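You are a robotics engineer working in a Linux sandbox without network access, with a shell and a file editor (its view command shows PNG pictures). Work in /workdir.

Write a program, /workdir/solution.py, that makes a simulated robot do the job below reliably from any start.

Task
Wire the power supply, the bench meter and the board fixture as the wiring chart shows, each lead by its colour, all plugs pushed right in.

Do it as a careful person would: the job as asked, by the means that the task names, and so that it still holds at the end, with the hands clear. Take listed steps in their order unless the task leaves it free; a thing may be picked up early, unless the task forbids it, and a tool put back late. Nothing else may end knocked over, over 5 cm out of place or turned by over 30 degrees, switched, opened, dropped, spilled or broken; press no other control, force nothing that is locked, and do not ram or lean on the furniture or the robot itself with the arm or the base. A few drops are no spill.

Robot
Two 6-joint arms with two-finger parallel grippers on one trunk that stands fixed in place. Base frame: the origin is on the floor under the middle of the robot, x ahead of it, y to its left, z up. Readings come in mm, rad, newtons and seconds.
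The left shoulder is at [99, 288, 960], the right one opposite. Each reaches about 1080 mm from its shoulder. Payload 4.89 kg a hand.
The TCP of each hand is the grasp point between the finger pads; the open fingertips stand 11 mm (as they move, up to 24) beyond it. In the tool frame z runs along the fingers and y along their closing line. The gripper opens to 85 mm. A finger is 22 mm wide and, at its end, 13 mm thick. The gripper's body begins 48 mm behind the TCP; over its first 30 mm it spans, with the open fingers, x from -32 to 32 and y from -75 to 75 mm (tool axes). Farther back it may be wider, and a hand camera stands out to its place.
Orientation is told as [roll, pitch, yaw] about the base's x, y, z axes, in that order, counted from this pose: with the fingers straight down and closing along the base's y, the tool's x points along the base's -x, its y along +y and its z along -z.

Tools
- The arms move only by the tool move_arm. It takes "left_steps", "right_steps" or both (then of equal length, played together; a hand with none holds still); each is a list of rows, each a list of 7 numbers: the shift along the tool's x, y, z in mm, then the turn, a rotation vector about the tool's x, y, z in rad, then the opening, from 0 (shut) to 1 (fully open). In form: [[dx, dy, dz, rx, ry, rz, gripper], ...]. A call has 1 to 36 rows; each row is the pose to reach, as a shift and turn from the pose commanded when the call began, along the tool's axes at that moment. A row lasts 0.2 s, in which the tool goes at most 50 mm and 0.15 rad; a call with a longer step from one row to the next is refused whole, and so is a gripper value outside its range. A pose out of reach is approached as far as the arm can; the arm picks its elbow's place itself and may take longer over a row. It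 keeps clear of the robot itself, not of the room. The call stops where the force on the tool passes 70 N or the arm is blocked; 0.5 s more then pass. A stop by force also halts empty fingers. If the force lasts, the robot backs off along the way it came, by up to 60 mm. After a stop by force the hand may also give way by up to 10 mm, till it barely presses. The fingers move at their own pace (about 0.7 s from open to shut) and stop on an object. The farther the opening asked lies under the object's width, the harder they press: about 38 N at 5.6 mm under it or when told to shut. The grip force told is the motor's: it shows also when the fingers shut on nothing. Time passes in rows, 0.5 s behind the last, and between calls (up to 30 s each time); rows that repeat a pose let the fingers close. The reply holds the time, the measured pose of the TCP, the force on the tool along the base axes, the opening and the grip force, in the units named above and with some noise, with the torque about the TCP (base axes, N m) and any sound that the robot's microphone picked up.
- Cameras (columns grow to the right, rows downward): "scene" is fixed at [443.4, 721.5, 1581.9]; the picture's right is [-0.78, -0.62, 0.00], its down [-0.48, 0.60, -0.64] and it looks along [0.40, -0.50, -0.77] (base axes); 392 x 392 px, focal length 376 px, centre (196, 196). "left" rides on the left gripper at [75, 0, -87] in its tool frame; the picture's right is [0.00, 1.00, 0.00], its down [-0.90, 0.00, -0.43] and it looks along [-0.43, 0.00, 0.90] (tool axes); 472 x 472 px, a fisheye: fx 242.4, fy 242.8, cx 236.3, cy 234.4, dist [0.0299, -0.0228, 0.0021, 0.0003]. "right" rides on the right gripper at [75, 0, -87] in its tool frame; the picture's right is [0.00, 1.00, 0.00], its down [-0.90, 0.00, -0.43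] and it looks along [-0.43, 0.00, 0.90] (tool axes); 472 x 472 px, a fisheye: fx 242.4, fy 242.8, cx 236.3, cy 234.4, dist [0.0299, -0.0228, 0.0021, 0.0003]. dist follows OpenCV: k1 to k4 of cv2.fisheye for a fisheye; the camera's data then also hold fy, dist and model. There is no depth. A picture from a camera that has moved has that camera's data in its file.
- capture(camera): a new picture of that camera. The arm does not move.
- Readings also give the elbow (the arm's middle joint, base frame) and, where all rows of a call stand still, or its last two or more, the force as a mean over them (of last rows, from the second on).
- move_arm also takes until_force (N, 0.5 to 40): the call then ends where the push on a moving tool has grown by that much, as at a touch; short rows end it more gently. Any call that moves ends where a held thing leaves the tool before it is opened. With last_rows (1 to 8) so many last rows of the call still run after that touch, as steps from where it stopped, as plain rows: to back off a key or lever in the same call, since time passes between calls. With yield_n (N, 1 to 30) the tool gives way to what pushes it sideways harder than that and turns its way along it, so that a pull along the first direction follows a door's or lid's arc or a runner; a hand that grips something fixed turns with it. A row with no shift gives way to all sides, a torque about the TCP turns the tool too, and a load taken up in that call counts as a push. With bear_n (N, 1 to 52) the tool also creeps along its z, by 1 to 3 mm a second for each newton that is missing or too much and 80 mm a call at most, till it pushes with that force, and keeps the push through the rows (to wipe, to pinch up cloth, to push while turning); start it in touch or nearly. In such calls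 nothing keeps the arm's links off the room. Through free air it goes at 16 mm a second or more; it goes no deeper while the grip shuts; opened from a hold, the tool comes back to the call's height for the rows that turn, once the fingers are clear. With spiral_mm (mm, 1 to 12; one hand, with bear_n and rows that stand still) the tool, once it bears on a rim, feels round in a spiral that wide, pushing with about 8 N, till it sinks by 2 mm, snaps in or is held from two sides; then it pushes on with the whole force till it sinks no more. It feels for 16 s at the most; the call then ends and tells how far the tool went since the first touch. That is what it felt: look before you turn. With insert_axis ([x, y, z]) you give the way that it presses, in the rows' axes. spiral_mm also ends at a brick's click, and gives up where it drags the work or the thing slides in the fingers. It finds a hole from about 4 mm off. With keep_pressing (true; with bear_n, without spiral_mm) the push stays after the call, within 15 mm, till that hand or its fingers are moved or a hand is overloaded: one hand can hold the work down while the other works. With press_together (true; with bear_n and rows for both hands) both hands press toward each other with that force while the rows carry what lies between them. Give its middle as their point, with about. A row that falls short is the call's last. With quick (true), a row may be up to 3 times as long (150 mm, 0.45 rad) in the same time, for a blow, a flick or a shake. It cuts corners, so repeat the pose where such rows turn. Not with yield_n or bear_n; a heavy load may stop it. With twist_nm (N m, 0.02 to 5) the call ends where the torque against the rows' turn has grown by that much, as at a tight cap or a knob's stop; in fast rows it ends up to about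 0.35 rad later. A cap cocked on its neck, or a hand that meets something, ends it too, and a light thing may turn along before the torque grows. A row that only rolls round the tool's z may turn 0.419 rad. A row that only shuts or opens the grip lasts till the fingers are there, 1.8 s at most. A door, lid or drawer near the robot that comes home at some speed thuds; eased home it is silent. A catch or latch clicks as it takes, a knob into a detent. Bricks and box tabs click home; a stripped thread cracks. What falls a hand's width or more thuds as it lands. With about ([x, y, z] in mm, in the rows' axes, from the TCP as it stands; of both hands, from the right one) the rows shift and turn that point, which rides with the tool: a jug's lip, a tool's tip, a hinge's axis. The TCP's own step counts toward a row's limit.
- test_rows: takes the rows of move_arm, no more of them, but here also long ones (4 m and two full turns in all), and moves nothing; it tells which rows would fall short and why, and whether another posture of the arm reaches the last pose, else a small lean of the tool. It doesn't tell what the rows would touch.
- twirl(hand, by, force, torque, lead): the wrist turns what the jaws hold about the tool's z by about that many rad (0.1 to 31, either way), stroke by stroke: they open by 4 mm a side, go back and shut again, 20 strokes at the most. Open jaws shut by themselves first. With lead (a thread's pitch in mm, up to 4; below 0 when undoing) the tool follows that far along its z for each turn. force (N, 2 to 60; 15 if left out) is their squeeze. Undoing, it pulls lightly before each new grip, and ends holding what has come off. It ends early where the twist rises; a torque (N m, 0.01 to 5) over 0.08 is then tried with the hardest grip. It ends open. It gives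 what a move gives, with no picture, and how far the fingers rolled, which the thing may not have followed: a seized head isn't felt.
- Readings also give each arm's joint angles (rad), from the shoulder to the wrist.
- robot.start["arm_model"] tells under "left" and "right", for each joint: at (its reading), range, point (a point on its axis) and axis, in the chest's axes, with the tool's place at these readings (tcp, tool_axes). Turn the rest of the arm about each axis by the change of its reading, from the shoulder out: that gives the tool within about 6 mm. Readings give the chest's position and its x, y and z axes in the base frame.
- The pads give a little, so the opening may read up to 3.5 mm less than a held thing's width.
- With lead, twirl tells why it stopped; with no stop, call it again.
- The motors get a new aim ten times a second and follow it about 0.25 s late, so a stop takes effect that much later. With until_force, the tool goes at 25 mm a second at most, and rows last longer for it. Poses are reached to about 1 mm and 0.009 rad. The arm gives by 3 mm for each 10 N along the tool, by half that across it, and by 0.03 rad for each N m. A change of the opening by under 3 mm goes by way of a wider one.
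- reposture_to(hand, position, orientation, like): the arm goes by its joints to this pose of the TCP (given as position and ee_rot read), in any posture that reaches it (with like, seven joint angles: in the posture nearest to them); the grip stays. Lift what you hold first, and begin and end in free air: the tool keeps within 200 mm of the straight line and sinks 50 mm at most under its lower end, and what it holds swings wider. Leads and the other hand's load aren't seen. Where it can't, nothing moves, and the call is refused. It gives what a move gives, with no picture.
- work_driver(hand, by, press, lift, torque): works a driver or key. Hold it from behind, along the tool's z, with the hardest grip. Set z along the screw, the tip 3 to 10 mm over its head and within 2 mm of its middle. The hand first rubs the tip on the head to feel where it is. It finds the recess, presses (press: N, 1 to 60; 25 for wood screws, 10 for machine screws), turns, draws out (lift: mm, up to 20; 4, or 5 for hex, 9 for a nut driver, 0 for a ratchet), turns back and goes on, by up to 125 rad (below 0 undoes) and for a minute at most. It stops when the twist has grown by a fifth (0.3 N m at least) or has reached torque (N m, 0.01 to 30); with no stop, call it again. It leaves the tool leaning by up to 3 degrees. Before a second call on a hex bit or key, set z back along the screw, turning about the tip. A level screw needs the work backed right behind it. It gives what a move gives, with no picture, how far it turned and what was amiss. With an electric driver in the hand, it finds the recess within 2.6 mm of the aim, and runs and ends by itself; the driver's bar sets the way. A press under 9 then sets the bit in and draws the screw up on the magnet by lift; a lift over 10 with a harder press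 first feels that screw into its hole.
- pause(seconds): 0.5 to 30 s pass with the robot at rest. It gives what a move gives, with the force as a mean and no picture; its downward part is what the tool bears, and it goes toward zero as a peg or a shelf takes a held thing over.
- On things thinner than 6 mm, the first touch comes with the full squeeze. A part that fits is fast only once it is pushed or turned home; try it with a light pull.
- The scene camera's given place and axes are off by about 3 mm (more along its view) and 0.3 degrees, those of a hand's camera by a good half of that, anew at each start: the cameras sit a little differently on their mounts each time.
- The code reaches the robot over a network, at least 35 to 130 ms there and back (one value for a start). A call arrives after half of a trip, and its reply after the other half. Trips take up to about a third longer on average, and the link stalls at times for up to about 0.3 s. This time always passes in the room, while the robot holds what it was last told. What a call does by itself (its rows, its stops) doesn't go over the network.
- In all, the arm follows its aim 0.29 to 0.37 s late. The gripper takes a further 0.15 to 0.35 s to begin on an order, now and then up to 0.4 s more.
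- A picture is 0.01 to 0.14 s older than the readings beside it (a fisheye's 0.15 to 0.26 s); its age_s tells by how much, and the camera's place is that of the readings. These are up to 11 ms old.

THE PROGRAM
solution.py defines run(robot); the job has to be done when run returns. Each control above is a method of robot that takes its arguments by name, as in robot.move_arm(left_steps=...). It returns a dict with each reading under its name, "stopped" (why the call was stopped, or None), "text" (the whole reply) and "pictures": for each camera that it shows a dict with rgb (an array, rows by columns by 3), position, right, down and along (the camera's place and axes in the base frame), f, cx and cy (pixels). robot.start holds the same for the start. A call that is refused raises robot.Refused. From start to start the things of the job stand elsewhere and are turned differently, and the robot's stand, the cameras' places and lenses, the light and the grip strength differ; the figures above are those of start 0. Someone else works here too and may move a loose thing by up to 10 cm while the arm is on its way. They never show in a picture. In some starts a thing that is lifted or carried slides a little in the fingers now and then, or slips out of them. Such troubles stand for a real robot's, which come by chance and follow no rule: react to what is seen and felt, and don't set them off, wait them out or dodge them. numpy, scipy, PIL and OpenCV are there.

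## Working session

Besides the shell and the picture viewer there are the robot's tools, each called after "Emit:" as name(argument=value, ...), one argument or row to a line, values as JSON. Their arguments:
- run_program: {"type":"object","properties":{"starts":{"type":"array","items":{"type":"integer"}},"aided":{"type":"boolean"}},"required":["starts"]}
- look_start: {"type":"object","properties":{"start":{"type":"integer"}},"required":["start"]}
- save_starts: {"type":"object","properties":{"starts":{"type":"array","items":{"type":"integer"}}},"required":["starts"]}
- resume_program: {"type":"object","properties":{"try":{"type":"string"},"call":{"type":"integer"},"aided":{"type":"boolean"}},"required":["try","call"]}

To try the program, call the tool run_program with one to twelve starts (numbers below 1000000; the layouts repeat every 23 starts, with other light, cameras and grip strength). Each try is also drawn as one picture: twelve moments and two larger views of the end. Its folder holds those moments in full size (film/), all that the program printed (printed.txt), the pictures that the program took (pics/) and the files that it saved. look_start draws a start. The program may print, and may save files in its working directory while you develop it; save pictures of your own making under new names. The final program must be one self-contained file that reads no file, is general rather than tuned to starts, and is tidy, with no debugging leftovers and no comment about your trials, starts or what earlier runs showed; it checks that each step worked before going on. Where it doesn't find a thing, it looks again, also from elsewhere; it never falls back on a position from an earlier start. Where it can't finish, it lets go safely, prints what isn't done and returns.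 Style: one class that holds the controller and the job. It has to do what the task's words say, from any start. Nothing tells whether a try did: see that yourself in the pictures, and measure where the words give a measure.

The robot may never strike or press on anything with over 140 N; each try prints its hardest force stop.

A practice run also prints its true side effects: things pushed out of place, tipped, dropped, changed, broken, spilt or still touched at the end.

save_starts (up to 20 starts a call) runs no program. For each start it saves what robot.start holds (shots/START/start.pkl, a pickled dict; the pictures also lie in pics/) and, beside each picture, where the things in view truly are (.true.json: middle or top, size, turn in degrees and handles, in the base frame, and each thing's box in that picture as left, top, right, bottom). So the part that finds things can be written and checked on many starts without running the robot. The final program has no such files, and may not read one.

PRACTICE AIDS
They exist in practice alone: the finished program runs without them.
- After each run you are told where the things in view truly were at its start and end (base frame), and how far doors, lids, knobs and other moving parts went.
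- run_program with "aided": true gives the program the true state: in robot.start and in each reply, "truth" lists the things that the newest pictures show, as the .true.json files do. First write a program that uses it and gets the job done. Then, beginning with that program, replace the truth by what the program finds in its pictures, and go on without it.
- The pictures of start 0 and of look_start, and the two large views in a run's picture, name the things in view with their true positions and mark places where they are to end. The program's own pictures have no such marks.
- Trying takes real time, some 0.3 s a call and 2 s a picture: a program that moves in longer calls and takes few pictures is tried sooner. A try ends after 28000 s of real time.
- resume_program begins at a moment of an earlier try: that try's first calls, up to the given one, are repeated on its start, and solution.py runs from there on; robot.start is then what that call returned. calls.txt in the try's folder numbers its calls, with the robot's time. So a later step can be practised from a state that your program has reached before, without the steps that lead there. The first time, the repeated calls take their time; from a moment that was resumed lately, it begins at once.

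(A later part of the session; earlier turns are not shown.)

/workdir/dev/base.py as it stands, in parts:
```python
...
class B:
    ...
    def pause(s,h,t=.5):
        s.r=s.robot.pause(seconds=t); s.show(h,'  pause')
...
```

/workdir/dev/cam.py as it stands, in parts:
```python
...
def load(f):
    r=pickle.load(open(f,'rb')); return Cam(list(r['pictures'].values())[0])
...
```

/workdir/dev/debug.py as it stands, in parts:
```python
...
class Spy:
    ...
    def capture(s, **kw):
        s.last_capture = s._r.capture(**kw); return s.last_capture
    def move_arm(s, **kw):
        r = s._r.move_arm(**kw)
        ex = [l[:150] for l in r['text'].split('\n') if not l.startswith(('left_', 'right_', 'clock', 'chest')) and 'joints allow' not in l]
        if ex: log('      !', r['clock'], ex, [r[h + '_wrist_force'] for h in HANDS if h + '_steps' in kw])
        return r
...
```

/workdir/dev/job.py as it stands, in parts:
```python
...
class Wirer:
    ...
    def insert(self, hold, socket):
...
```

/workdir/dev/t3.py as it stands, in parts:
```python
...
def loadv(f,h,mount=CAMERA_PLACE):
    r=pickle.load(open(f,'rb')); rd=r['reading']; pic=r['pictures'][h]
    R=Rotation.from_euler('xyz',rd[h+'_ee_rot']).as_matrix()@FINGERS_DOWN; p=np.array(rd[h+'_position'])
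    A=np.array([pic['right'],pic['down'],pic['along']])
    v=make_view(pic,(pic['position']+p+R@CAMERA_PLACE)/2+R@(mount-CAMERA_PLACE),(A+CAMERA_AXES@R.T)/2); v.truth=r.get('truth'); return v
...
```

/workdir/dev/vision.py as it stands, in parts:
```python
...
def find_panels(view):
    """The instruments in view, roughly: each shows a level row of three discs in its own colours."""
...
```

```bash
cd /workdir; cat runs/008_start0/log.txt | cut -c1-260; echo; echo; cat runs/008_start3/log.txt | cut -c1-260; ls runs/008_start3 | head -5; ls runs/008_start3/film
```

```text
    v001 left find_instruments
    v002 right find_instruments
    v003 left find_instruments
    v004 right find_instruments
    v005 left measure_panel
    v006 left measure_panel
    v007 left measure_panel
    v008 left find_wiring
26s survey -> True
    v009 left scan
    v010 right scan
35s scan -> [<red [795.  67.] 9 s0.99> <yellow [793. 383.] 0 s0.94> <yellow [792. 554.] 1 s0.93> <black [753. 178.] 0 s0.93> <black [755. 348.] -0 s0.89> <red [ 823. -101.] 8 s0.86>]
35s next_step [<red [795.  67.] 9 s0.99> <yellow [793. 383.] 0 s0.94> <yellow [792. 554.] 1 s0.93> <black [753. 178.] 0 s0.93> <black [755. 348.] -0 s0.89> <red [ 823. -101.] 8 s0.86>] -> [<black [753. 178.] 0 s0.93> [board fixture 0]]
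    v011 left pick
51s pick <left lean10> <black [753. 178.] 0 s0.93> -> True
    v012 left carry inhand [ 1.9  0.9 -1.4] tilt 90 gap 12.8 F [-0.4, 0.5, -0.5]
    v013 left carry inhand [ 2.3 -1.2 -1.1] tilt 90 gap 12.8 F [-0.1, 0.3, -0.1]
    v014 left carry inhand [ 1.2 -1.1 -1.6] tilt 89 gap 12.8 F [0.0, -0.7, -0.3]
64s carry <left lean10> [786.5  83.8 780.5] -0.00 -> True
    v015 left insert inhand [ 1.6  0.  -1.3] tilt 90 gap 12.8 F [0.4, -0.6, 0.7]
    v016 left insert inhand [ 1.7  0.4 -2.6] tilt 89 gap 12.8 F [1.0, 0.4, -0.2]
    v017 left insert inhand [ 1.5  0.6 -1.8] tilt 90 gap 12.8 F [-0.5, 0.1, 0.6]
      ! 78.4 ['the left tool went since the first touch: [13.4, 0.3, 2.3]', 'heard: snap', 'stopped in row 3 (left hand): it sank and bears again, or is held from two sides; the commanded pose is now the measured one'] [[-3.5, 0.9, 1.4]]
    v018 left insert inhand [ 1.8  0.2 -1.3] tilt 88 gap 12.8 F [-1.8, 1.1, 2.3]
81s insert <left lean10> [board fixture 0] -> True
    v019 left scan
    v020 right scan
92s scan -> [<red [795.  67.] 9 s0.99> <yellow [792. 382.] 0 s0.96> <yellow [791. 552.] 2 s0.92> <black [756. 342.] 37 s0.89> <red [ 823. -101.] 7 s0.86> <black [714. 322.] -82 s0.56>]
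92s next_step [<red [795.  67.] 9 s0.99> <yellow [792. 382.] 0 s0.96> <yellow [791. 552.] 2 s0.92> <black [756. 342.] 37 s0.89> <red [ 823. -101.] 7 s0.86> <black [714. 322.] -82 s0.56>] -> [<black [756. 342.] 37 s0.89> [power supply 2]]
    v021 left pick
107s pick <left lean10> <black [756. 342.] 37 s0.89> -> True
    v022 left carry inhand [ 1.3  0.6 -0.2] tilt 89 gap 13.2 F [-0.5, 0.4, 0.2]
    v023 left carry inhand [ 0.6  0.7 -0.4] tilt 90 gap 12.8 F [0.1, 0.0, -0.3]
    v024 left carry inhand [1.8 0.2 0.5] tilt 89 gap 12.8 F [-0.1, -0.2, -0.4]
119s carry <left lean10> [786.  394.5 780.5] 0.00 -> True
    v025 left insert inhand [ 1.5 -0.2 -0.5] tilt 89 gap 12.8 F [0.1, -0.2, -1.6]
    v026 left insert inhand [ 1.7 -0.5  0.3] tilt 90 gap 12.8 F [-0.4, -0.4, -0.9]
    v027 left insert inhand [0.3 0.3 0.1] tilt 89 gap 12.8 F [0.7, 0.3, 0.1]
      ! 134.8 ['the left tool went since the first touch: [7.2, -0.3, 1.3]', 'heard: snap', 'stopped in row 3 (left hand): it sank and bears again, or is held from two sides; the commanded pose is now the measured one'] [[-3.2, 0.4, 2.0]]
    v028 left insert inhand [ 1.3 -0.2 -0.2] tilt 86 gap 12.8 F [-1.2, -0.4, 2.1]
138s insert <left lean10> [power supply 2] -> True
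    v029 left scan
    v030 right scan
149s scan -> [<red [795.  68.] 9 s0.98> <yellow [791. 383.] 0 s0.94> <red [ 823. -100.] 8 s0.91> <yellow [791. 553.] 1 s0.90>]
149s next_step [<red [795.  68.] 9 s0.98> <yellow [791. 383.] 0 s0.94> <red [ 823. -100.] 8 s0.91> <yellow [791. 553.] 1 s0.90>] -> [<red [795.  68.] 9 s0.98> [power supply 1]]
    v031 left pick
165s pick <left lean10> <red [795.  68.] 9 s0.98> -> True
    v032 left carry inhand [ 1.4 -0.9 -3. ] tilt 90 gap 13.1 F [1.1, 0.8, -0.1]
    v033 left carry inhand [ 3.1 -0.4 -1.1] tilt 90 gap 13.1 F [0.9, 0.0, 0.4]
    v034 left carry inhand [ 3.3  0.  -2.7] tilt 90 gap 12.8 F [-0.6, -0.1, -0.4]
189s carry <left lean10> [786.  439.5 780.5] 0.00 -> True
    v035 left insert inhand [ 3.7 -0.4 -1.9] tilt 91 gap 12.8 F [-0.4, -0.1, -1.0]
    v036 left insert inhand [ 2.3 -1.  -1.3] tilt 90 gap 12.8 F [0.1, 0.5, -0.2]
    v037 left insert inhand [ 2.9 -0.1 -1.3] tilt 90 gap 12.8 F [0.0, -0.7, -0.4]
      ! 203.1 ['the left tool went since the first touch: [12.0, 0.3, 1.0]', 'heard: snap', 'stopped in row 3 (left hand): it sank and bears again, or is held from two sides; the commanded pose is now the measured one'] [[-3.7, -0.6, 3.0]]
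    v038 left insert inhand [ 2.4  0.3 -1.7] tilt 88 gap 12.8 F [-1.5, -0.1, 2.1]
206s insert <left lean10> [power supply 1] -> True
    v039 left scan
    v040 right scan
216s scan -> [<yellow [791. 383.] -0 s0.97> <red [760. 109.] -63 s0.96> <yellow [791. 554.] 1 s0.90>]
216s next_step [<yellow [791. 383.] -0 s0.97> <red [760. 109.] -63 s0.96> <yellow [791. 554.] 1 s0.90>] -> [<red [760. 109.] -63 s0.96> [bench meter 1]]
    v041 left pick
233s pick <left lean10> <red [760. 109.] -63 s0.96> -> True
    v042 left carry inhand [ 0.8 -0.7  0.3] tilt 90 gap 12.7 F [-0.9, 0.8, -0.1]
    v043 left carry inhand [1.6 0.6 1.2] tilt 90 gap 12.7 F [0.3, 0.5, -0.3]
    v044 left carry inhand [ 1.9 -0.2 -0.1] tilt 90 gap 12.9 F [-0.1, 0.0, -0.5]
248s carry <left lean10> [786.2 238.8 780.5] -0.00 -> True
    v045 left insert inhand [2.1 0.6 0.6] tilt 90 gap 12.9 F [-0.8, 0.8, -0.5]
    v046 left insert inhand [ 2.3 -0.2  0.7] tilt 90 gap 12.9 F [0.1, -0.2, 0.2]
    v047 left insert inhand [1.2 0.8 1.8] tilt 90 gap 12.9 F [-0.9, -0.4, -0.6]
      ! 263.7 ['the left tool went since the first touch: [7.3, -0.5, 1.5]', 'heard: snap', 'stopped in row 3 (left hand): it sank and bears again, or is held from two sides; the commanded pose is now the measured one'] [[-2.8, 0.7, 0.8]]
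    v048 left insert inhand [ 2.3  1.7 -0.1] tilt 87 gap 12.9 F [-2.3, 0.8, 1.5]
266s insert <left lean10> [bench meter 1] -> True
    v049 left scan
    v050 right scan
278s scan -> [<yellow [791. 383.] -0 s0.96> <yellow [790. 554.] 1 s0.90> <black [826. 384.] 31 s0.36>]
278s next_step [<yellow [791. 383.] -0 s0.96> <yellow [790. 554.] 1 s0.90> <black [826. 384.] 31 s0.36>] -> [<yellow [791. 383.] -0 s0.96> [board fixture 1]]
    v051 left pick
296s pick <left lean10> <yellow [791. 383.] -0 s0.96> -> True
      ! 297.0 ['stopped in row 2 (left hand): the held thing left the tool; the commanded pose is now the measured one'] [[1.6, 0.6, -0.5]]
297s carry <left lean10> [786.5  38.8 780.5] -0.00 -> False
    v052 left scan
    v053 right scan
309s scan -> [<yellow [791. 385.] 3 s0.95> <yellow [791. 553.] 2 s0.88>]
309s next_step [<yellow [791. 385.] 3 s0.95> <yellow [791. 553.] 2 s0.88>] -> [<yellow [791. 385.] 3 s0.95> [board fixture 1]]
    v054 left pick
328s pick <left lean10> <yellow [791. 385.] 3 s0.95> -> True
      ! 330.0 ["stopped in row 3 (left hand): the force on the tool changed by as much as was asked; the commanded pose now lies on the row's line, as far along as th"] [[11.4, -4.6, -5.2]]
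330s carry <left lean10> [786.5  38.8 780.5] -0.00 -> False
    v055 left scan
    v056 right scan
341s scan -> [<yellow [791. 385.] 4 s0.96> <yellow [791. 552.] 1 s0.91>]
341s next_step [<yellow [791. 385.] 4 s0.96> <yellow [791. 552.] 1 s0.91>] -> [<yellow [791. 385.] 4 s0.96> [board fixture 1]]
    v057 left pick
355s pick <left lean10> <yellow [791. 385.] 4 s0.96> -> True
    v058 left carry inhand [ 4.3  2.5 -2.7] tilt 89 gap 14.4 F [-0.8, 0.7, -1.4]
    v059 left carry inhand [ 5.1  2.1 -2. ] tilt 89 gap 14.4 F [0.5, 0.8, -0.6]
    v060 left carry inhand [ 4.8  2.5 -1.9] tilt 89 gap 14.4 F [-0.3, 0.3, -0.4]
378s carry <left lean10> [786.5  38.8 780.5] -0.00 -> True
    v061 left insert inhand [ 5.9  0.2 -3.6] tilt 89 gap 14.4 F [-0.6, -0.2, 0.5]
    v062 left insert inhand [ 6.   3.3 -1.6] tilt 89 gap 14.3 F [1.1, 0.0, -0.3]
    v063 left insert inhand [ 4.3  1.9 -2.9] tilt 88 gap 14.3 F [-5.3, -0.5, 1.0]
      ! 396.1 ['the left tool went since the first touch: [14.6, -2.4, 3.5]', 'heard: snap', 'stopped in row 3 (left hand): it sank and bears again, or is held from two sides; the commanded pose is now the measured one'] [[-3.8, -0.7, 1.2]]
    v064 left insert inhand [ 4.6  2.6 -2.2] tilt 88 gap 13.6 F [-1.6, 0.6, 0.7]
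399s insert <left lean10> [board fixture 1] -> True
    v065 left scan
    v066 right scan
411s scan -> [<yellow [779. 382.] 58 s0.94>]
411s next_step [<yellow [779. 382.] 58 s0.94>] -> [<yellow [779. 382.] 58 s0.94> [bench meter 2]]
    v067 left pick
428s pick <left lean10> <yellow [779. 382.] 58 s0.94> -> True
    v068 left carry inhand [ 0.6 -0.3 -1.2] tilt 90 gap 12.7 F [0.3, -0.6, -0.9]
    v069 left carry inhand [ 0.5 -0.3  0. ] tilt 90 gap 12.7 F [-0.7, 0.5, 0.5]
    v070 left carry inhand [ 2.1  0.6 -1.1] tilt 90 gap 12.8 F [-0.8, 1.1, -0.7]
444s carry <left lean10> [786.  193.8 780.5] -0.00 -> True
    v071 left insert inhand [ 2.6 -0.5 -1.5] tilt 90 gap 12.8 F [-0.2, 0.8, -0.7]
    v072 left insert inhand [ 1.4 -0.  -0.6] tilt 90 gap 12.8 F [-0.2, 0.4, -0.2]
    v073 left insert inhand [ 0.6 -0.2  0.5] tilt 90 gap 12.8 F [-0.3, 0.1, -0.7]
      ! 458.2 ['the left tool went since the first touch: [13.4, 0.1, 1.9]', 'heard: snap', 'stopped in row 3 (left hand): it sank and bears again, or is held from two sides; the commanded pose is now the measured one'] [[-2.4, 0.1, 2.1]]
    v074 left insert inhand [ 0.3 -0.1 -0.6] tilt 87 gap 12.8 F [-0.5, -0.5, 1.9]
461s insert <left lean10> [bench meter 2] -> True
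    v075 left scan
    v076 right scan
472s scan -> []
472s next_step [] -> None


    v001 left find_instruments
    v002 right find_instruments
    v003 left find_instruments
    v004 right find_instruments
    v005 left measure_panel
    v006 left measure_panel
    v007 left measure_panel
    v008 left find_wiring
28s survey -> True
    v009 left scan
    v010 right scan
36s scan -> [<red [807. 107.] -3 s0.99> <red [799. -64.] -4 s0.97> <yellow [742. 408.] -32 s0.94> <black [742. 225.] -38 s0.92> <yellow [828. 554.] -28 s0.88> <black [847. 360.] -39 s0.70> <black [722. 437.] 176 s0.45>]
36s next_step [<red [807. 107.] -3 s0.99> <red [799. -64.] -4 s0.97> <yellow [742. 408.] -32 s0.94> <black [742. 225.] -38 s0.92> <yellow [828. 554.] -28 s0.88> <black [847. 360.] -39 s0.70> <black [722. 437.] 176 s0.45>] -> [<black [742. 225.] -38 s0.92> [boa
    v011 left pick
51s pick <left lean10> <black [742. 225.] -38 s0.92> -> True
    v012 left carry inhand [ 2.   0.4 -0.6] tilt 90 gap 13.5 F [0.0, 1.2, -0.6]
    v013 left carry inhand [ 3.5 -0.2  0.4] tilt 90 gap 13.5 F [0.3, -1.0, -0.1]
    v014 left carry inhand [ 2.7  1.4 -1.3] tilt 89 gap 13.5 F [-0.2, -0.4, 0.2]
65s carry <left lean10> [784.7  84.6 780. ] -0.00 -> True
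    v015 left insert inhand [3.8 0.2 0.6] tilt 90 gap 13.5 F [0.1, 0.0, -1.0]
    v016 left insert inhand [ 2.   0.2 -0. ] tilt 90 gap 13.5 F [0.2, 0.9, -0.1]
    v017 left insert inhand [ 4.   0.5 -0.1] tilt 90 gap 13.5 F [0.8, 0.3, 0.4]
      ! 79.3 ['the left tool went since the first touch: [8.9, -0.2, 0.4]', 'heard: snap', 'stopped in row 3 (left hand): it sank and bears again, or is held from two sides; the commanded pose is now the measured one'] [[-1.3, -1.1, 0.4]]
    v018 left insert inhand [ 1.8  0.1 -0.2] tilt 89 gap 12.9 F [0.3, -0.7, 0.1]
82s insert <left lean10> [board fixture 0] -> True
    v019 left scan
    v020 right scan
92s scan -> [<black [846. 354.] 10 s1.00> <red [797. -63.] -3 s0.97> <yellow [725. 282.] -51 s0.91> <yellow [829. 553.] -8 s0.88> <red [806. 107.] -4 s0.61> <black [711. 268.] 79 s0.44> <black [728. 320.] -93 s0.43>]
92s next_step [<black [846. 354.] 10 s1.00> <red [797. -63.] -3 s0.97> <yellow [725. 282.] -51 s0.91> <yellow [829. 553.] -8 s0.88> <red [806. 107.] -4 s0.61> <black [711. 268.] 79 s0.44> <black [728. 320.] -93 s0.43>] -> [<black [846. 354.] 10 s1.00> [power s
    v021 left pick
105s pick <left lean10> <black [846. 354.] 10 s1.00> -> True
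    v022 left carry inhand [ 2.8  0.4 -1.9] tilt 89 gap 13.3 F [-0.1, 0.8, -0.6]
    v023 left carry inhand [ 2.4 -0.3 -1. ] tilt 89 gap 13.3 F [0.1, -1.0, -0.8]
    v024 left carry inhand [2.4 0.3 0.3] tilt 90 gap 13.3 F [0.0, -0.1, 0.4]
116s carry <left lean10> [785.2 394.1 780. ] 0.00 -> True
    v025 left insert inhand [ 3.  -0.9 -1.1] tilt 89 gap 13.3 F [0.4, 0.5, 0.0]
    v026 left insert inhand [ 2.7  0.6 -1.2] tilt 90 gap 13.3 F [-0.3, -0.2, -0.1]
    v027 left insert inhand [ 2.6 -1.1 -0.3] tilt 90 gap 13.3 F [0.1, 0.6, 0.1]
      ! 130.6 ['the left tool went since the first touch: [16.3, -0.4, 0.7]', 'heard: snap', 'stopped in row 3 (left hand): it sank and bears again, or is held from two sides; the commanded pose is now the measured one'] [[-2.7, -1.7, 0.6]]
    v028 left insert inhand [0.5 0.9 0. ] tilt 90 gap 12.9 F [-0.5, -0.3, -1.1]
133s insert <left lean10> [power supply 2] -> True
    v029 left scan
    v030 right scan
143s scan -> [<red [798. -63.] -3 s0.96> <yellow [782. 311.] -37 s0.89> <yellow [829. 553.] -2 s0.88> <red [806. 108.] -2 s0.84> <black [759. 321.] 78 s0.36>]
143s next_step [<red [798. -63.] -3 s0.96> <yellow [782. 311.] -37 s0.89> <yellow [829. 553.] -2 s0.88> <red [806. 108.] -2 s0.84> <black [759. 321.] 78 s0.36>] -> [<red [806. 108.] -2 s0.84> [power supply 1]]
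    v031 left pick
158s pick <left lean10> <red [806. 108.] -2 s0.84> -> True
    v032 left carry inhand [ 2.  -1.   1.7] tilt 90 gap 12.6 F [2.2, -1.1, -3.8]
    v033 left carry inhand [ 2.8 -0.7  0.8] tilt 91 gap 12.6 F [2.3, -1.9, -3.6]
      ! 169.3 ["stopped in row 7 (left hand): the force on the tool changed by as much as was asked; the commanded pose now lies on the row's line, as far along as th"] [[0.9, -2.9, -1.4]]
169s carry <left lean10> [785.1 439.1 780. ] 0.00 -> False
    v034 left scan
    v035 right scan
180s scan -> [<red [799. -60.] -21 s1.00> <red [805. 193.] 9 s0.97> <yellow [829. 553.] -1 s0.88> <yellow [790. 312.] -27 s0.83>]
180s next_step [<red [799. -60.] -21 s1.00> <red [805. 193.] 9 s0.97> <yellow [829. 553.] -1 s0.88> <yellow [790. 312.] -27 s0.83>] -> [<red [805. 193.] 9 s0.97> [power supply 1]]
    v036 left pick
196s pick <left lean10> <red [805. 193.] 9 s0.97> -> True
    v037 left carry inhand [ 3.1 -0.6  0.4] tilt 90 gap 13.2 F [-0.6, -0.5, 0.0]
    v038 left carry inhand [ 2.9 -0.9 -0.5] tilt 90 gap 13.0 F [0.4, 0.2, -0.4]
    v039 left carry inhand [3.7 0.5 0. ] tilt 90 gap 13.0 F [0.0, -0.1, 0.1]
214s carry <left lean10> [785.1 439.1 780. ] 0.00 -> True
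    v040 left insert inhand [ 2.8 -1.3  0.2] tilt 90 gap 13.0 F [-0.9, -1.0, 0.6]
    v041 left insert inhand [ 3.7  0.7 -0.1] tilt 90 gap 13.0 F [0.3, 0.4, 0.5]
    v042 left insert inhand [2.6 0.5 0.1] tilt 90 gap 13.0 F [0.6, -0.4, -0.4]
      ! 229.7 ['the left tool went since the first touch: [11.2, 0.2, 0.5]', 'heard: snap', 'stopped in row 3 (left hand): it sank and bears again, or is held from two sides; the commanded pose is now the measured one'] [[-1.9, -0.2, -0.6]]
    v043 left insert inhand [0.8 0.1 0.6] tilt 89 gap 13.0 F [-0.1, -0.8, 0.0]
232s insert <left lean10> [power supply 1] -> True
    v044 left scan
    v045 right scan
242s scan -> [<red [807.  59.] -73 s0.96> <yellow [785. 324.] -24 s0.92> <yellow [829. 553.] -1 s0.90> <black [771. 350.] -134 s0.37>]
242s next_step [<red [807.  59.] -73 s0.96> <yellow [785. 324.] -24 s0.92> <yellow [829. 553.] -1 s0.90> <black [771. 350.] -134 s0.37>] -> [<red [807.  59.] -73 s0.96> [bench meter 1]]
    v046 left pick
      ! 254.9 ["stopped in row 4 (left hand): the force on the tool changed by as much as was asked; the commanded pose now lies on the row's line, as far along as th"] [[-3.8, -0.9, 2.6]]
256s pick <left lean10> <red [807.  59.] -73 s0.96> -> True
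    v047 left carry inhand [ 1.7  0.6 -0.7] tilt 90 gap 12.9 F [-0.8, -0.7, 0.6]
    v048 left carry inhand [ 1.6  0.5 -1.6] tilt 90 gap 12.9 F [0.1, -0.7, -0.5]
    v049 left carry inhand [ 1.7 -0.4 -1.7] tilt 90 gap 13.0 F [0.2, 0.3, 0.3]
271s carry <left lean10> [785.2 239.5 780. ] 0.00 -> True
    v050 left insert inhand [ 1.3 -0.4 -1.1] tilt 90 gap 13.0 F [-0.1, -0.1, 0.6]
    v051 left insert inhand [ 1.3 -0.1 -2.1] tilt 90 gap 13.0 F [0.1, -0.4, 0.5]
    v052 left insert inhand [ 1.3  0.1 -0.7] tilt 90 gap 13.0 F [0.6, 0.3, 0.2]
      ! 286.0 ['the left tool went since the first touch: [16.9, -0.4, 3.1]', 'heard: snap', 'stopped in row 3 (left hand): it sank and bears again, or is held from two sides; the commanded pose is now the measured one'] [[-2.1, 0.1, -0.9]]
    v053 left insert inhand [0.3 0.2 1.6] tilt 88 gap 12.8 F [-1.8, 0.1, -1.1]
288s insert <left lean10> [bench meter 1] -> True
    v054 left scan
    v055 right scan
298s scan -> [<yellow [786. 324.] -24 s0.92> <yellow [829. 553.] -1 s0.87> <black [745. 247.] 110 s0.38> <red [744. 303.] -111 s0.36>]
298s next_step [<yellow [786. 324.] -24 s0.92> <yellow [829. 553.] -1 s0.87> <black [745. 247.] 110 s0.38> <red [744. 303.] -111 s0.36>] -> [<yellow [786. 324.] -24 s0.92> [board fixture 1]]
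    v056 left pick
311s pick <left lean10> <yellow [786. 324.] -24 s0.92> -> True
    v057 left carry inhand [ 4.  -0.6 -0.5] tilt 88 gap 13.1 F [0.3, 0.4, -0.2]
    v058 left carry inhand [ 4.  -0.  -0.7] tilt 88 gap 12.8 F [0.9, 1.0, -0.7]
    v059 left carry inhand [ 4.2  0.  -0.8] tilt 89 gap 12.8 F [-0.7, -0.4, -1.0]
331s carry <left lean10> [784.7  39.6 780. ] -0.00 -> True
    v060 left insert inhand [ 4.   0.5 -0.8] tilt 89 gap 12.8 F [-0.5, -0.3, 0.7]
    v061 left insert inhand [ 3.  -0.2 -1.5] tilt 88 gap 12.8 F [0.0, 0.3, -0.8]
    v062 left insert inhand [ 2.7 -1.3  0.2] tilt 88 gap 12.8 F [0.8, 0.1, 0.0]
      ! 345.2 ['the left tool went since the first touch: [15.2, 0.1, 2.1]', 'heard: snap', 'stopped in row 3 (left hand): it sank and bears again, or is held from two sides; the commanded pose is now the measured one'] [[-0.3, -0.5, -0.2]]
    v063 left insert inhand [3.4 0.2 0.3] tilt 88 gap 12.8 F [-0.4, -0.6, -0.7]
348s insert <left lean10> [board fixture 1] -> True
    v064 left scan
    v065 right scan
358s scan -> [<yellow [806. 402.] 52 s0.97> <black [740. 260.] 110 s0.45> <black [752. 207.] -81 s0.41> <black [744. 235.] -85 s0.40> <black [735. 277.] 107 s0.40> <red [742. 223.] 145 s0.37> <red [741. 297.] -104 s0.36>]
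358s next_step [<yellow [806. 402.] 52 s0.97> <black [740. 260.] 110 s0.45> <black [752. 207.] -81 s0.41> <black [744. 235.] -85 s0.40> <black [735. 277.] 107 s0.40> <red [742. 223.] 145 s0.37> <red [741. 297.] -104 s0.36>] -> [<yellow [806. 402.] 52 s0.97> [b
    v066 left pick
372s pick <left lean10> <yellow [806. 402.] 52 s0.97> -> True
    v067 left carry inhand [ 1.6 -0.4  0.1] tilt 88 gap 13.1 F [-0.9, -1.0, 0.2]
    v068 left carry inhand [ 1.7  0.1 -0. ] tilt 88 gap 13.1 F [-0.1, -0.4, -0.9]
    v069 left carry inhand [ 1.8 -0.9  0.3] tilt 88 gap 12.7 F [-0.3, -0.4, 0.4]
388s carry <left lean10> [785.2 194.5 780. ] 0.00 -> True
    v070 left insert inhand [ 2.4 -0.5 -0.8] tilt 88 gap 12.7 F [-0.5, -0.6, 0.6]
    v071 left insert inhand [ 1.6  0.5 -0.7] tilt 88 gap 12.7 F [-0.4, 0.3, 0.0]
    v072 left insert inhand [ 1.5 -0.   0.9] tilt 88 gap 12.7 F [0.5, 0.2, 0.0]
      ! 404.4 ['the left tool went since the first touch: [11.0, -0.1, 0.5]', 'heard: snap', 'stopped in row 3 (left hand): it sank and bears again, or is held from two sides; the commanded pose is now the measured one'] [[-1.5, -0.3, 0.2]]
    v073 left insert inhand [-0.3 -0.4  0.4] tilt 87 gap 12.7 F [-0.6, -0.4, 0.0]
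407s insert <left lean10> [bench meter 2] -> True
    v074 left scan
    v075 right scan
417s scan -> [<black [742. 255.] 110 s0.44> <black [753. 211.] -82 s0.39>]
417s next_step [<black [742. 255.] 110 s0.44> <black [753. 211.] -82 s0.39>] -> None
calls.txt
film
film.png
log.txt
pics
00_0s.png
01_27s.png
02_46s.png
03_79s.png
04_96s.png
05_122s.png
06_151s.png
07_188s.png
08_230s.png
09_286s.png
10_348s.png
11_422s.png
```

View /workdir/runs/008_start0/film.png

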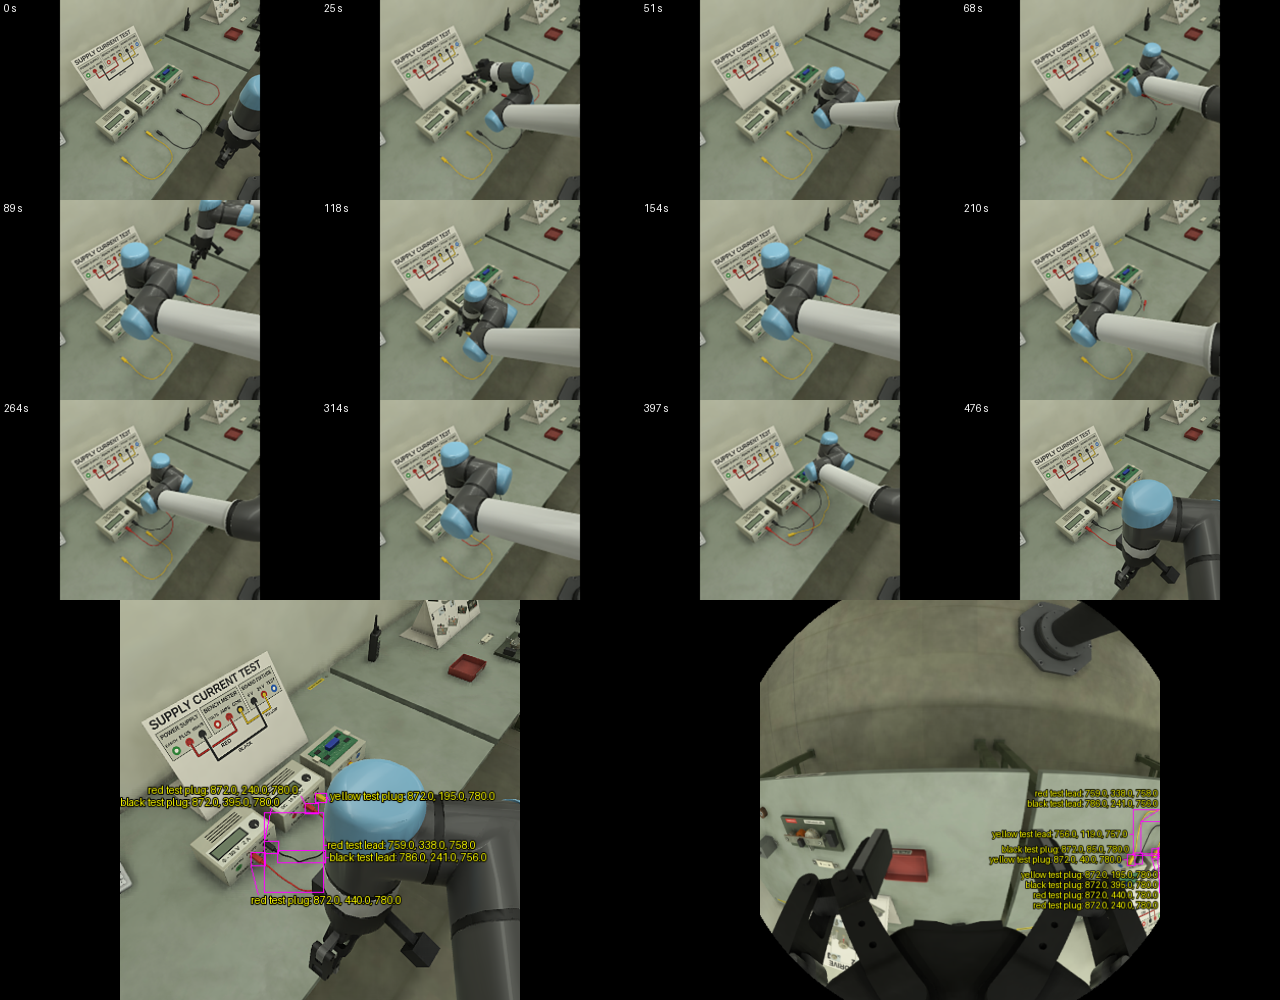

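```bash
cd /workdir; cat dev/mont.py; python3 dev/mont.py m1.png 3 1 - runs/008_start0/v049.jpg runs/008_start0/v051.jpg runs/008_start0/v054.jpg runs/008_start0/v057.jpg runs/008_start0/v058.jpg runs/008_start0/v063.jpg; python3 dev/mont.py m2.png 3 1 - runs/008_start3/v029.jpg runs/008_start3/v031.jpg runs/008_start3/v032.jpg runs/008_start3/v033.jpg runs/008_start3/v034.jpg runs/008_start3/v074.jpg
```

```text
import sys,cv2,numpy as np,glob
# usage: mont.py out cols scale crop(x0,y0,x1,y1|-) files...
out,cols,k,crop=sys.argv[1],int(sys.argv[2]),float(sys.argv[3]),sys.argv[4]
ims=[]
for f in sys.argv[5:]:
    im=cv2.imread(f)
    if crop!='-':
        x0,y0,x1,y1=map(int,crop.split(',')); im=im[y0:y1,x0:x1]
    im=cv2.resize(im,None,fx=k,fy=k,interpolation=cv2.INTER_CUBIC if k>=1 else cv2.INTER_AREA)
    cv2.putText(im,'/'.join(f.split('/')[-2:])[-26:],(3,12),0,.4,(255,0,255),1); ims.append(im)
H=max(i.shape[0] for i in ims);W=max(i.shape[1] for i in ims)
ims=[cv2.copyMakeBorder(i,0,H-i.shape[0],0,W-i.shape[1],0) for i in ims]
while len(ims)%cols: ims.append(ims[0]*0)
cv2.imwrite(out,np.vstack([np.hstack(ims[r:r+cols]) for r in range(0,len(ims),cols)]))
```

View /workdir/m1.png

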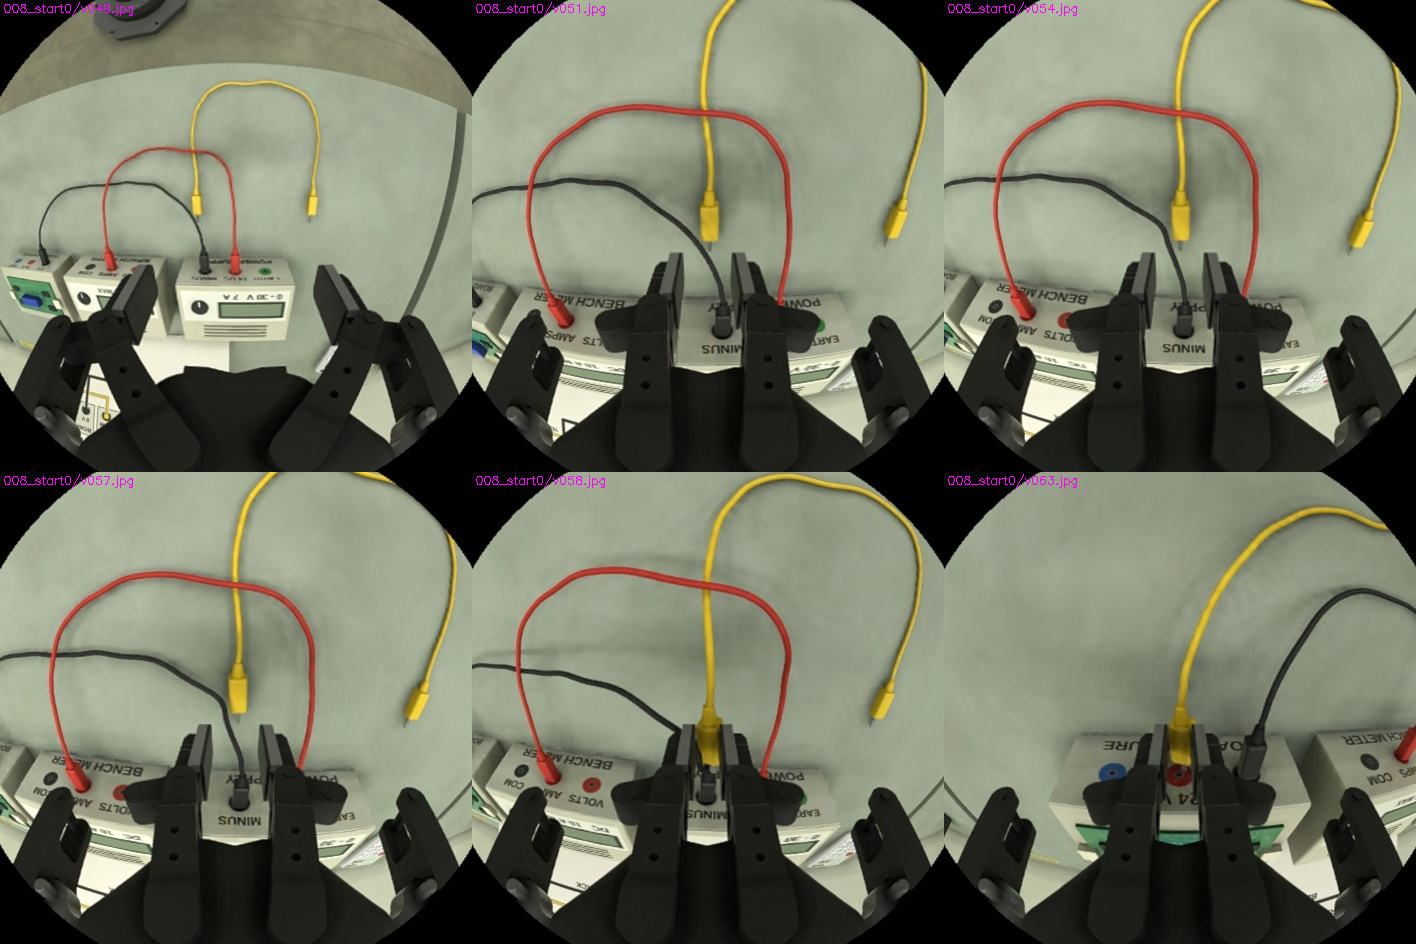

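View /workdir/m2.png

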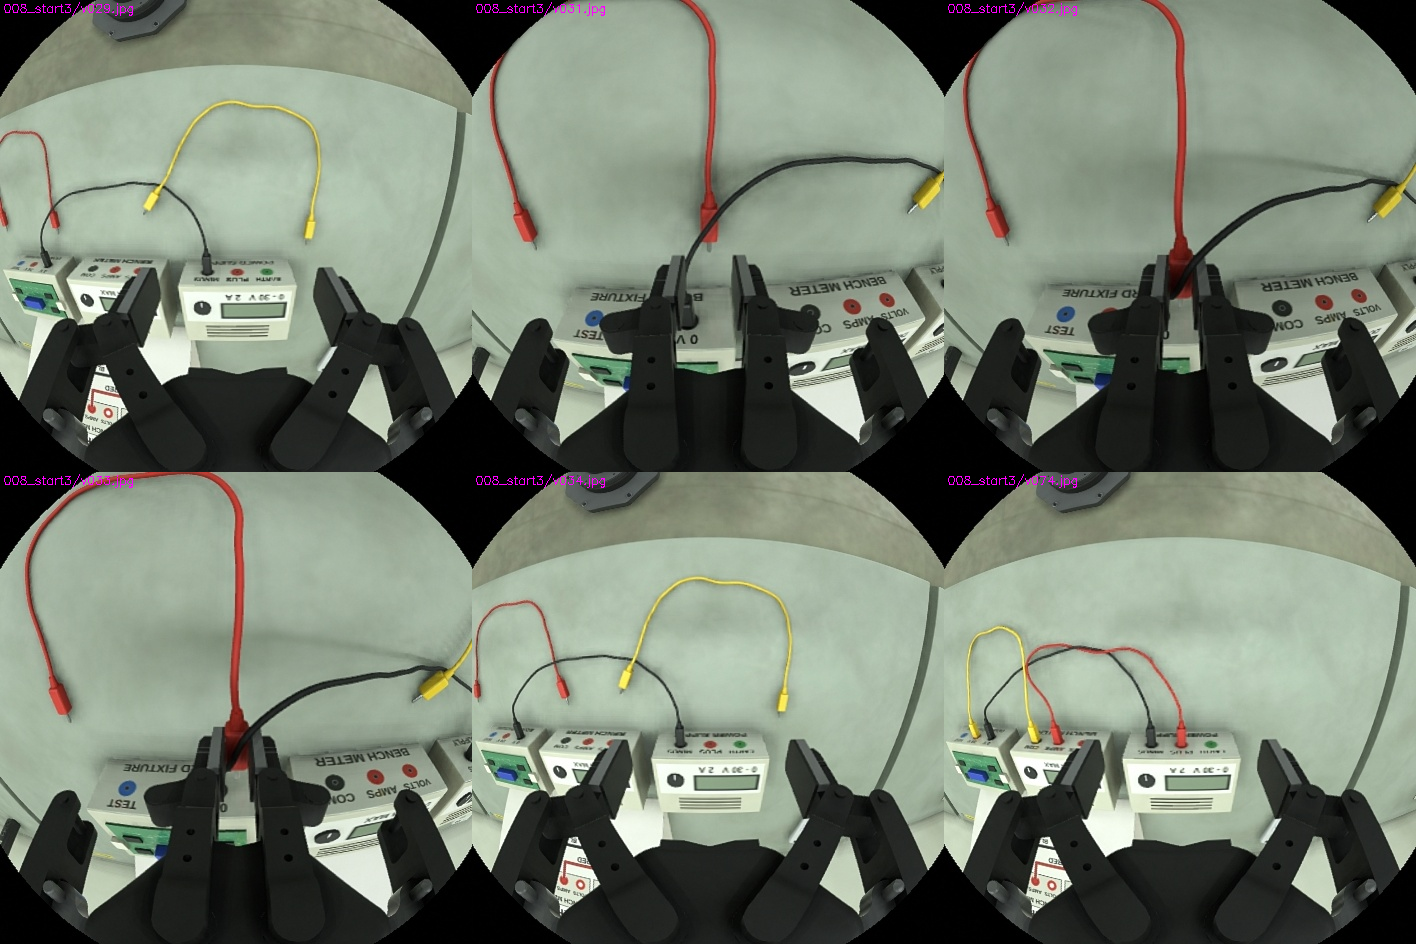

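```bash
cd /workdir; cat dev/t3.py | head -40; python3 - <<'E'
import pickle,glob,json,numpy as np
for s in range(23):
    f=glob.glob(f'shots/{s}/**/*scene*.true.json',recursive=True) or glob.glob(f'shots/{s}/*.true.json')
    T={}
    L=[]
    for g in glob.glob(f'shots/{s}/**/*.true.json',recursive=True):
        j=json.load(open(g)); j=j if isinstance(j,list) else j.get('things',j)
        for t in j:
            k=(t['name'],tuple(t.get('centre',[0])))
            T[k]=t
    m=[t for t in T.values() if 'meter' in t['name']]
    if s==0: print(sorted(set(k[0] for k in T)))
    my=m[0]['centre'][1] if m else 0
    print(s,'meter',my,end=' | ')
    for c in ('yellow','black','red'):
        P=sorted([t for t in T.values() if t['name']==f'{c} test plug'],key=lambda t:-t['centre'][1])
        print(c[0],' '.join(f"({t['centre'][0]:.0f},{t['centre'][1]-my:.0f},{t['yaw']+90:.0f})" for t in P),end=' | ')
    print()
E
```

```text
import sys,glob,pickle,time;sys.path.insert(0,'dev')
from vision import *
np.set_printoptions(suppress=True,linewidth=200,precision=2)
def loadv(f,h,mount=CAMERA_PLACE):
    r=pickle.load(open(f,'rb')); rd=r['reading']; pic=r['pictures'][h]
    R=Rotation.from_euler('xyz',rd[h+'_ee_rot']).as_matrix()@FINGERS_DOWN; p=np.array(rd[h+'_position'])
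    A=np.array([pic['right'],pic['down'],pic['along']])
    v=make_view(pic,(pic['position']+p+R@CAMERA_PLACE)/2+R@(mount-CAMERA_PLACE),(A+CAMERA_AXES@R.T)/2); v.truth=r.get('truth'); return v
if __name__=='__main__':
  E=[];PE=[]
  for d in sorted(glob.glob('runs/00[56]_start*'),key=lambda s:int(s.split('start')[1])):
    M={h:find_camera_place([loadv(d+f'/{h[0]}{i}.pkl',h) for i in (0,1)]) for h in HANDS}
    V={n:loadv(d+f'/{n}.pkl',h,M[h]) for n,h in [('l0','left'),('l1','left'),('l2','left'),('l3','left'),('l4','left'),('r0','right'),('r1','right')]}
    P={}
    for n in('l0','r0'):
        for k,p in find_panels(V[n]).items():
            if k not in P or abs(p.place[1]-V[n].origin[1])<150: P[k]=p
    line=f'{d[-2:]} {len(P)} '
    for k,p in P.items():
        if abs(p.place[0]-885)>5 or abs(p.place[2]-780)>6: line+=f'{k} {p.place}'
        for n in('l2','l3','r1'):
            if abs(V[n].origin[1]-p.place[1])<110:
                q=fit_panel(V[n],p)
                if q: PE.append([q.place[0]-885,q.place[2]-780,q.yaw*57.3])
                else: line+=f' nofit {k} {n}'
    w=read_chart(V['l1'],np.array([1150,P['bench meter'].place[1],930]),0)
    line+=str({c:[(n[:2],i) for n,i in s] for c,s in w.items()} if w else None) if w!={'red':[('power supply',1),('bench meter',1)],'black':[('power supply',2),('board fixture',0)],'yellow':[('bench meter',2),('board fixture',1)]} else 'chart ok'
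    t0=time.time()
    for n in('l0','r0','l2','l3','l4','r1'):
        v=V[n]; plan=make_plan(v,np.array([760,v.origin[1],746.5]),(220,360),P.values())
        for c in LEADS:
            F=find_plugs(plan,c); T=[t for t in v.truth if t['name']==c+' test plug']
            for t in T:
                yaw=np.radians(t['yaw']+90); q=np.array(t['centre'])-ahead(yaw); m=[f for f in F if distance(f.place,q)<10]
                at=(q-plan.corner)[:2].astype(int)
                vis=0<at[1]<720 and plan.seen[max(0,at[1]-28):at[1]+28,max(0,at[0]-28):at[0]+28].all()
                if m:
                    F=[f for f in F if f is not m[0]]; e=m[0].place-q
                    if vis: E.append([n[1]=='0',LEADS.index(c),e@ahead(yaw),e@leftward(yaw),wrapped(m[0].yaw-yaw)*57.3,m[0].score])
                elif vis: line+=f' MISS {n} {c} {q.round()} dy {q[1]-v.origin[1]:.0f}'
['black test lead', 'black test plug', 'red test lead', 'red test plug', 'yellow test lead', 'yellow test plug']
0 meter 0 | y (793,554,0) (794,384,0) | b (756,348,0) (755,178,0) | r (798,67,9) (826,-100,9) | 
1 meter 0 | y (898,385,-31) (812,239,-31) | b (785,-6,-30) (700,-153,-30) | r (775,-182,25) (847,-336,25) | 
2 meter 0 | y (870,514,-11) (836,347,-11) | b (682,193,26) (756,40,26) | r (812,-25,19) (867,-186,19) | 
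3 meter 0 | y (830,554,-30) (745,407,-31) | b (850,359,-38) (745,226,-38) | r (809,107,-3) (801,-63,-3) | 
4 meter 0 | y (825,336,-32) (736,192,-33) | b (798,250,8) (821,81,8) | r (803,-130,34) (898,-271,34) | 
5 meter 0 | y (764,446,10) (792,278,10) | b (779,140,11) (812,-26,11) | r (761,-122,15) (806,-286,15) | 
6 meter 0 | y (821,418,-28) (742,267,-28) | b (841,186,-8) (817,17,-8) | r (767,-84,3) (775,-254,3) | 
7 meter 0 | y (730,344,38) (836,211,38) | b (714,108,21) (774,-51,21) | r (809,-173,-22) (746,-331,-22) | 
8 meter 0 | y (828,509,-25) (755,356,-25) | b (726,293,32) (815,149,32) | r (786,57,2) (790,-113,2) | 
9 meter 0 | y (694,331,33) (787,188,33) | b (799,105,11) (833,-61,11) | r (716,-86,30) (802,-232,30) | 
10 meter 0 | y (787,350,-14) (747,185,-14) | b (714,29,-1) (711,-141,-1) | r (757,-199,33) (848,-342,33) | 
11 meter 0 | y (766,462,20) (825,303,20) | b (685,206,29) (768,58,29) | r (816,-46,15) (862,-209,16) | 
12 meter 0 | y (858,544,-10) (827,377,-10) | b (757,262,-19) (702,101,-19) | r (751,-50,33) (843,-193,33) | 
13 meter 0 | y (741,437,4) (751,268,4) | b (781,136,-15) (738,-29,-15) | r (815,-177,29) (898,-325,29) | 
14 meter 0 | y (715,434,15) (758,270,12) | b (817,212,-26) (745,58,-26) | r (816,40,-33) (724,-102,-33) | 
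15 meter 0 | y (750,499,-5) (734,330,-5) | b (778,222,-22) (713,65,-22) | r (837,32,-1) (833,-137,-1) | 
16 meter 0 | y (828,479,-21) (766,321,-21) | b (801,155,9) (829,-13,9) | r (805,32,11) (837,-135,11) | 
17 meter 0 | y (807,340,-20) (749,180,-20) | b (771,66,-32) (681,-78,-32) | r (773,-102,19) (828,-263,19) | 
18 meter 0 | y (853,454,-38) (747,320,-38) | b (821,209,2) (826,39,2) | r (767,-81,23) (834,-237,23) | 
19 meter 0 | y (638,315,33) (730,172,33) | b (828,23,-1) (823,-148,2) | r (834,-67,-9) (794,-232,-7) | 
20 meter 0 | y (663,470,21) (724,311,21) | b (774,166,-18) (716,-2,-20) | r (814,24,-21) (754,-135,-21) | 
21 meter 0 | y (767,471,5) (780,302,5) | b (748,212,21) (810,53,21) | r (828,-69,10) (856,-237,10) | 
22 meter 0 | y (785,435,10) (814,268,10) | b (833,206,-12) (797,39,-12) | r (796,-100,30) (880,-248,30) | 
```

```bash
cd /workdir; cat > dev/lay.py <<'E'
import sys,glob,pickle;sys.path.insert(0,'dev')
from t3 import *
L={}
for d in sorted(glob.glob('runs/00[56]_start*'),key=lambda s:int(s.split('start')[1])):
    s=int(d.split('start')[1])%23
    P={};T={}
    for n,h in (('l0','left'),('r0','right')):
        v=loadv(d+f'/{n}.pkl',h); P.update(find_panels(v))
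        for t in v.truth:
            if 'plug' in t['name']: T[(t['name'],tuple(t['centre']))]=t
    my=P['bench meter'].place[1]
    L[s]=dict(panels={k:p.place for k,p in P.items()},plugs=[(t['name'].split()[0],t['centre'],t['yaw']+90) for t in T.values()])
    print(s,f"meter {my:.0f} ({P['power supply'].place[1]-my:.0f},{P['board fixture'].place[1]-my:.0f})",end=' | ')
    for c in ('yellow','black','red'):
        Q=sorted([t for t in T.values() if t['name']==f'{c} test plug'],key=lambda t:-t['centre'][1])
        print(c[0],' '.join(f"({t['centre'][0]:.0f},{t['centre'][1]-my:.0f})" for t in Q),end=' | ')
    print()
pickle.dump(L,open('dev/layouts.pkl','wb'))
E
python3 dev/lay.py
```

```text
0 meter 239 (200,-201) | y (793,315) (794,145) | b (756,109) (755,-61) | r (798,-172) (826,-339) | 
1 meter 38 (202,-199) | y (898,347) (812,201) | b (785,-44) (700,-191) | r (775,-220) (847,-374) | 
2 meter 137 (203,-198) | y (870,377) (836,210) | b (682,56) (756,-97) | r (812,-162) (867,-323) | 
3 meter 240 (201,-198) | y (830,314) (745,167) | b (850,119) (745,-14) | r (809,-133) (801,-303) | 
4 meter 143 (197,-203) | y (825,193) (736,49) | b (798,107) (821,-62) | r (803,-273) (898,-414) | 
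5 meter 89 (200,-200) | y (764,357) (792,189) | b (779,51) (812,-115) | r (761,-211) (806,-375) | 
6 meter 88 (202,-198) | y (821,330) (742,179) | b (841,98) (817,-71) | r (767,-172) (775,-342) | 
7 meter 42 (197,-200) | y (730,302) (836,169) | b (714,66) (774,-93) | r (809,-215) (746,-373) | 
8 meter 186 (201,-195) | y (828,323) (755,170) | b (726,107) (815,-37) | r (786,-129) (790,-299) | 
9 meter 40 (200,-199) | y (694,291) (787,148) | b (799,65) (833,-101) | r (716,-126) (802,-272) | 
10 meter 38 (201,-200) | y (787,312) (747,147) | b (714,-8) (711,-178) | r (757,-237) (849,-380) | 
11 meter 139 (201,-201) | y (766,323) (825,164) | b (685,67) (768,-81) | r (816,-185) (862,-348) | 
12 meter 188 (201,-197) | y (858,356) (827,189) | b (757,74) (702,-87) | r (751,-238) (843,-381) | 
13 meter 89 (197,-198) | y (741,348) (751,179) | b (781,47) (738,-118) | r (815,-266) (898,-414) | 
14 meter 141 (199,-203) | y (715,293) (758,129) | b (817,71) (745,-83) | r (816,-101) (724,-243) | 
15 meter 189 (200,-199) | y (750,310) (734,141) | b (778,33) (713,-124) | r (837,-157) (833,-326) | 
16 meter 186 (200,-196) | y (828,293) (766,135) | b (801,-31) (829,-199) | r (805,-154) (837,-321) | 
17 meter 40 (200,-201) | y (807,300) (749,140) | b (771,26) (681,-118) | r (773,-142) (828,-303) | 
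18 meter 137 (202,-198) | y (853,317) (747,183) | b (821,72) (826,-98) | r (767,-218) (834,-374) | 
19 meter 38 (201,-201) | y (638,277) (730,134) | b (828,-15) (823,-186) | r (834,-105) (794,-270) | 
20 meter 188 (200,-198) | y (663,282) (724,123) | b (774,-22) (716,-190) | r (814,-164) (754,-323) | 
21 meter 140 (199,-201) | y (767,331) (780,162) | b (748,72) (810,-87) | r (828,-209) (856,-377) | 
22 meter 141 (200,-202) | y (785,294) (814,127) | b (833,65) (797,-102) | r (796,-241) (880,-389) | 
```

```bash
cd /workdir; grep -n -i "spiral" runs/008_start0/calls.txt | cut -c1-200 | head -3; sed -n 50,58p runs/008_start0/calls.txt | cut -c1-170
cp solution.py dev/last_dev_solution.py
cat > solution.py <<'E'
import numpy as np
from scipy.spatial.transform import Rotation
def run(robot):
    s=robot.start
    R=Rotation.from_euler('xyz',s['left_ee_rot']).as_matrix()@np.diag([-1.,1,-1])
    b=R.T@np.array([-1.,0,0])
    def show(tag,r):
        ex=[l[:110] for l in r['text'].split('\n') if not l.startswith(('left_','right_','clock','chest'))]
        print(tag,r['left_position'],r['left_wrist_force'],r['left_finger_gap'],ex)
    show('start',robot.pause(seconds=0.5))
    for k in range(14):
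        r=robot.move_arm(left_steps=[[*(b*0.5).tolist(),0,0,0,0]]+[[*(b*1.0).tolist(),0,0,0,0]]*4)
        show(k,r)
    print([ (t['name'],t['centre']) for t in robot.capture(camera='left').get('truth',[]) if 'black test plug' in t['name']])
    for g in (22,20,26):
        show(g,robot.move_arm(left_steps=[[0,0,0,0,0,0,g/85]]*2))
E
```

```text
50 69.6 s move_arm
51 70.7 s pause
52 70.8 s capture
53 72.1 s move_arm
54 73.2 s pause
55 73.3 s capture
56 78.4 s move_arm
57 79.5 s pause
58 79.7 s capture
```

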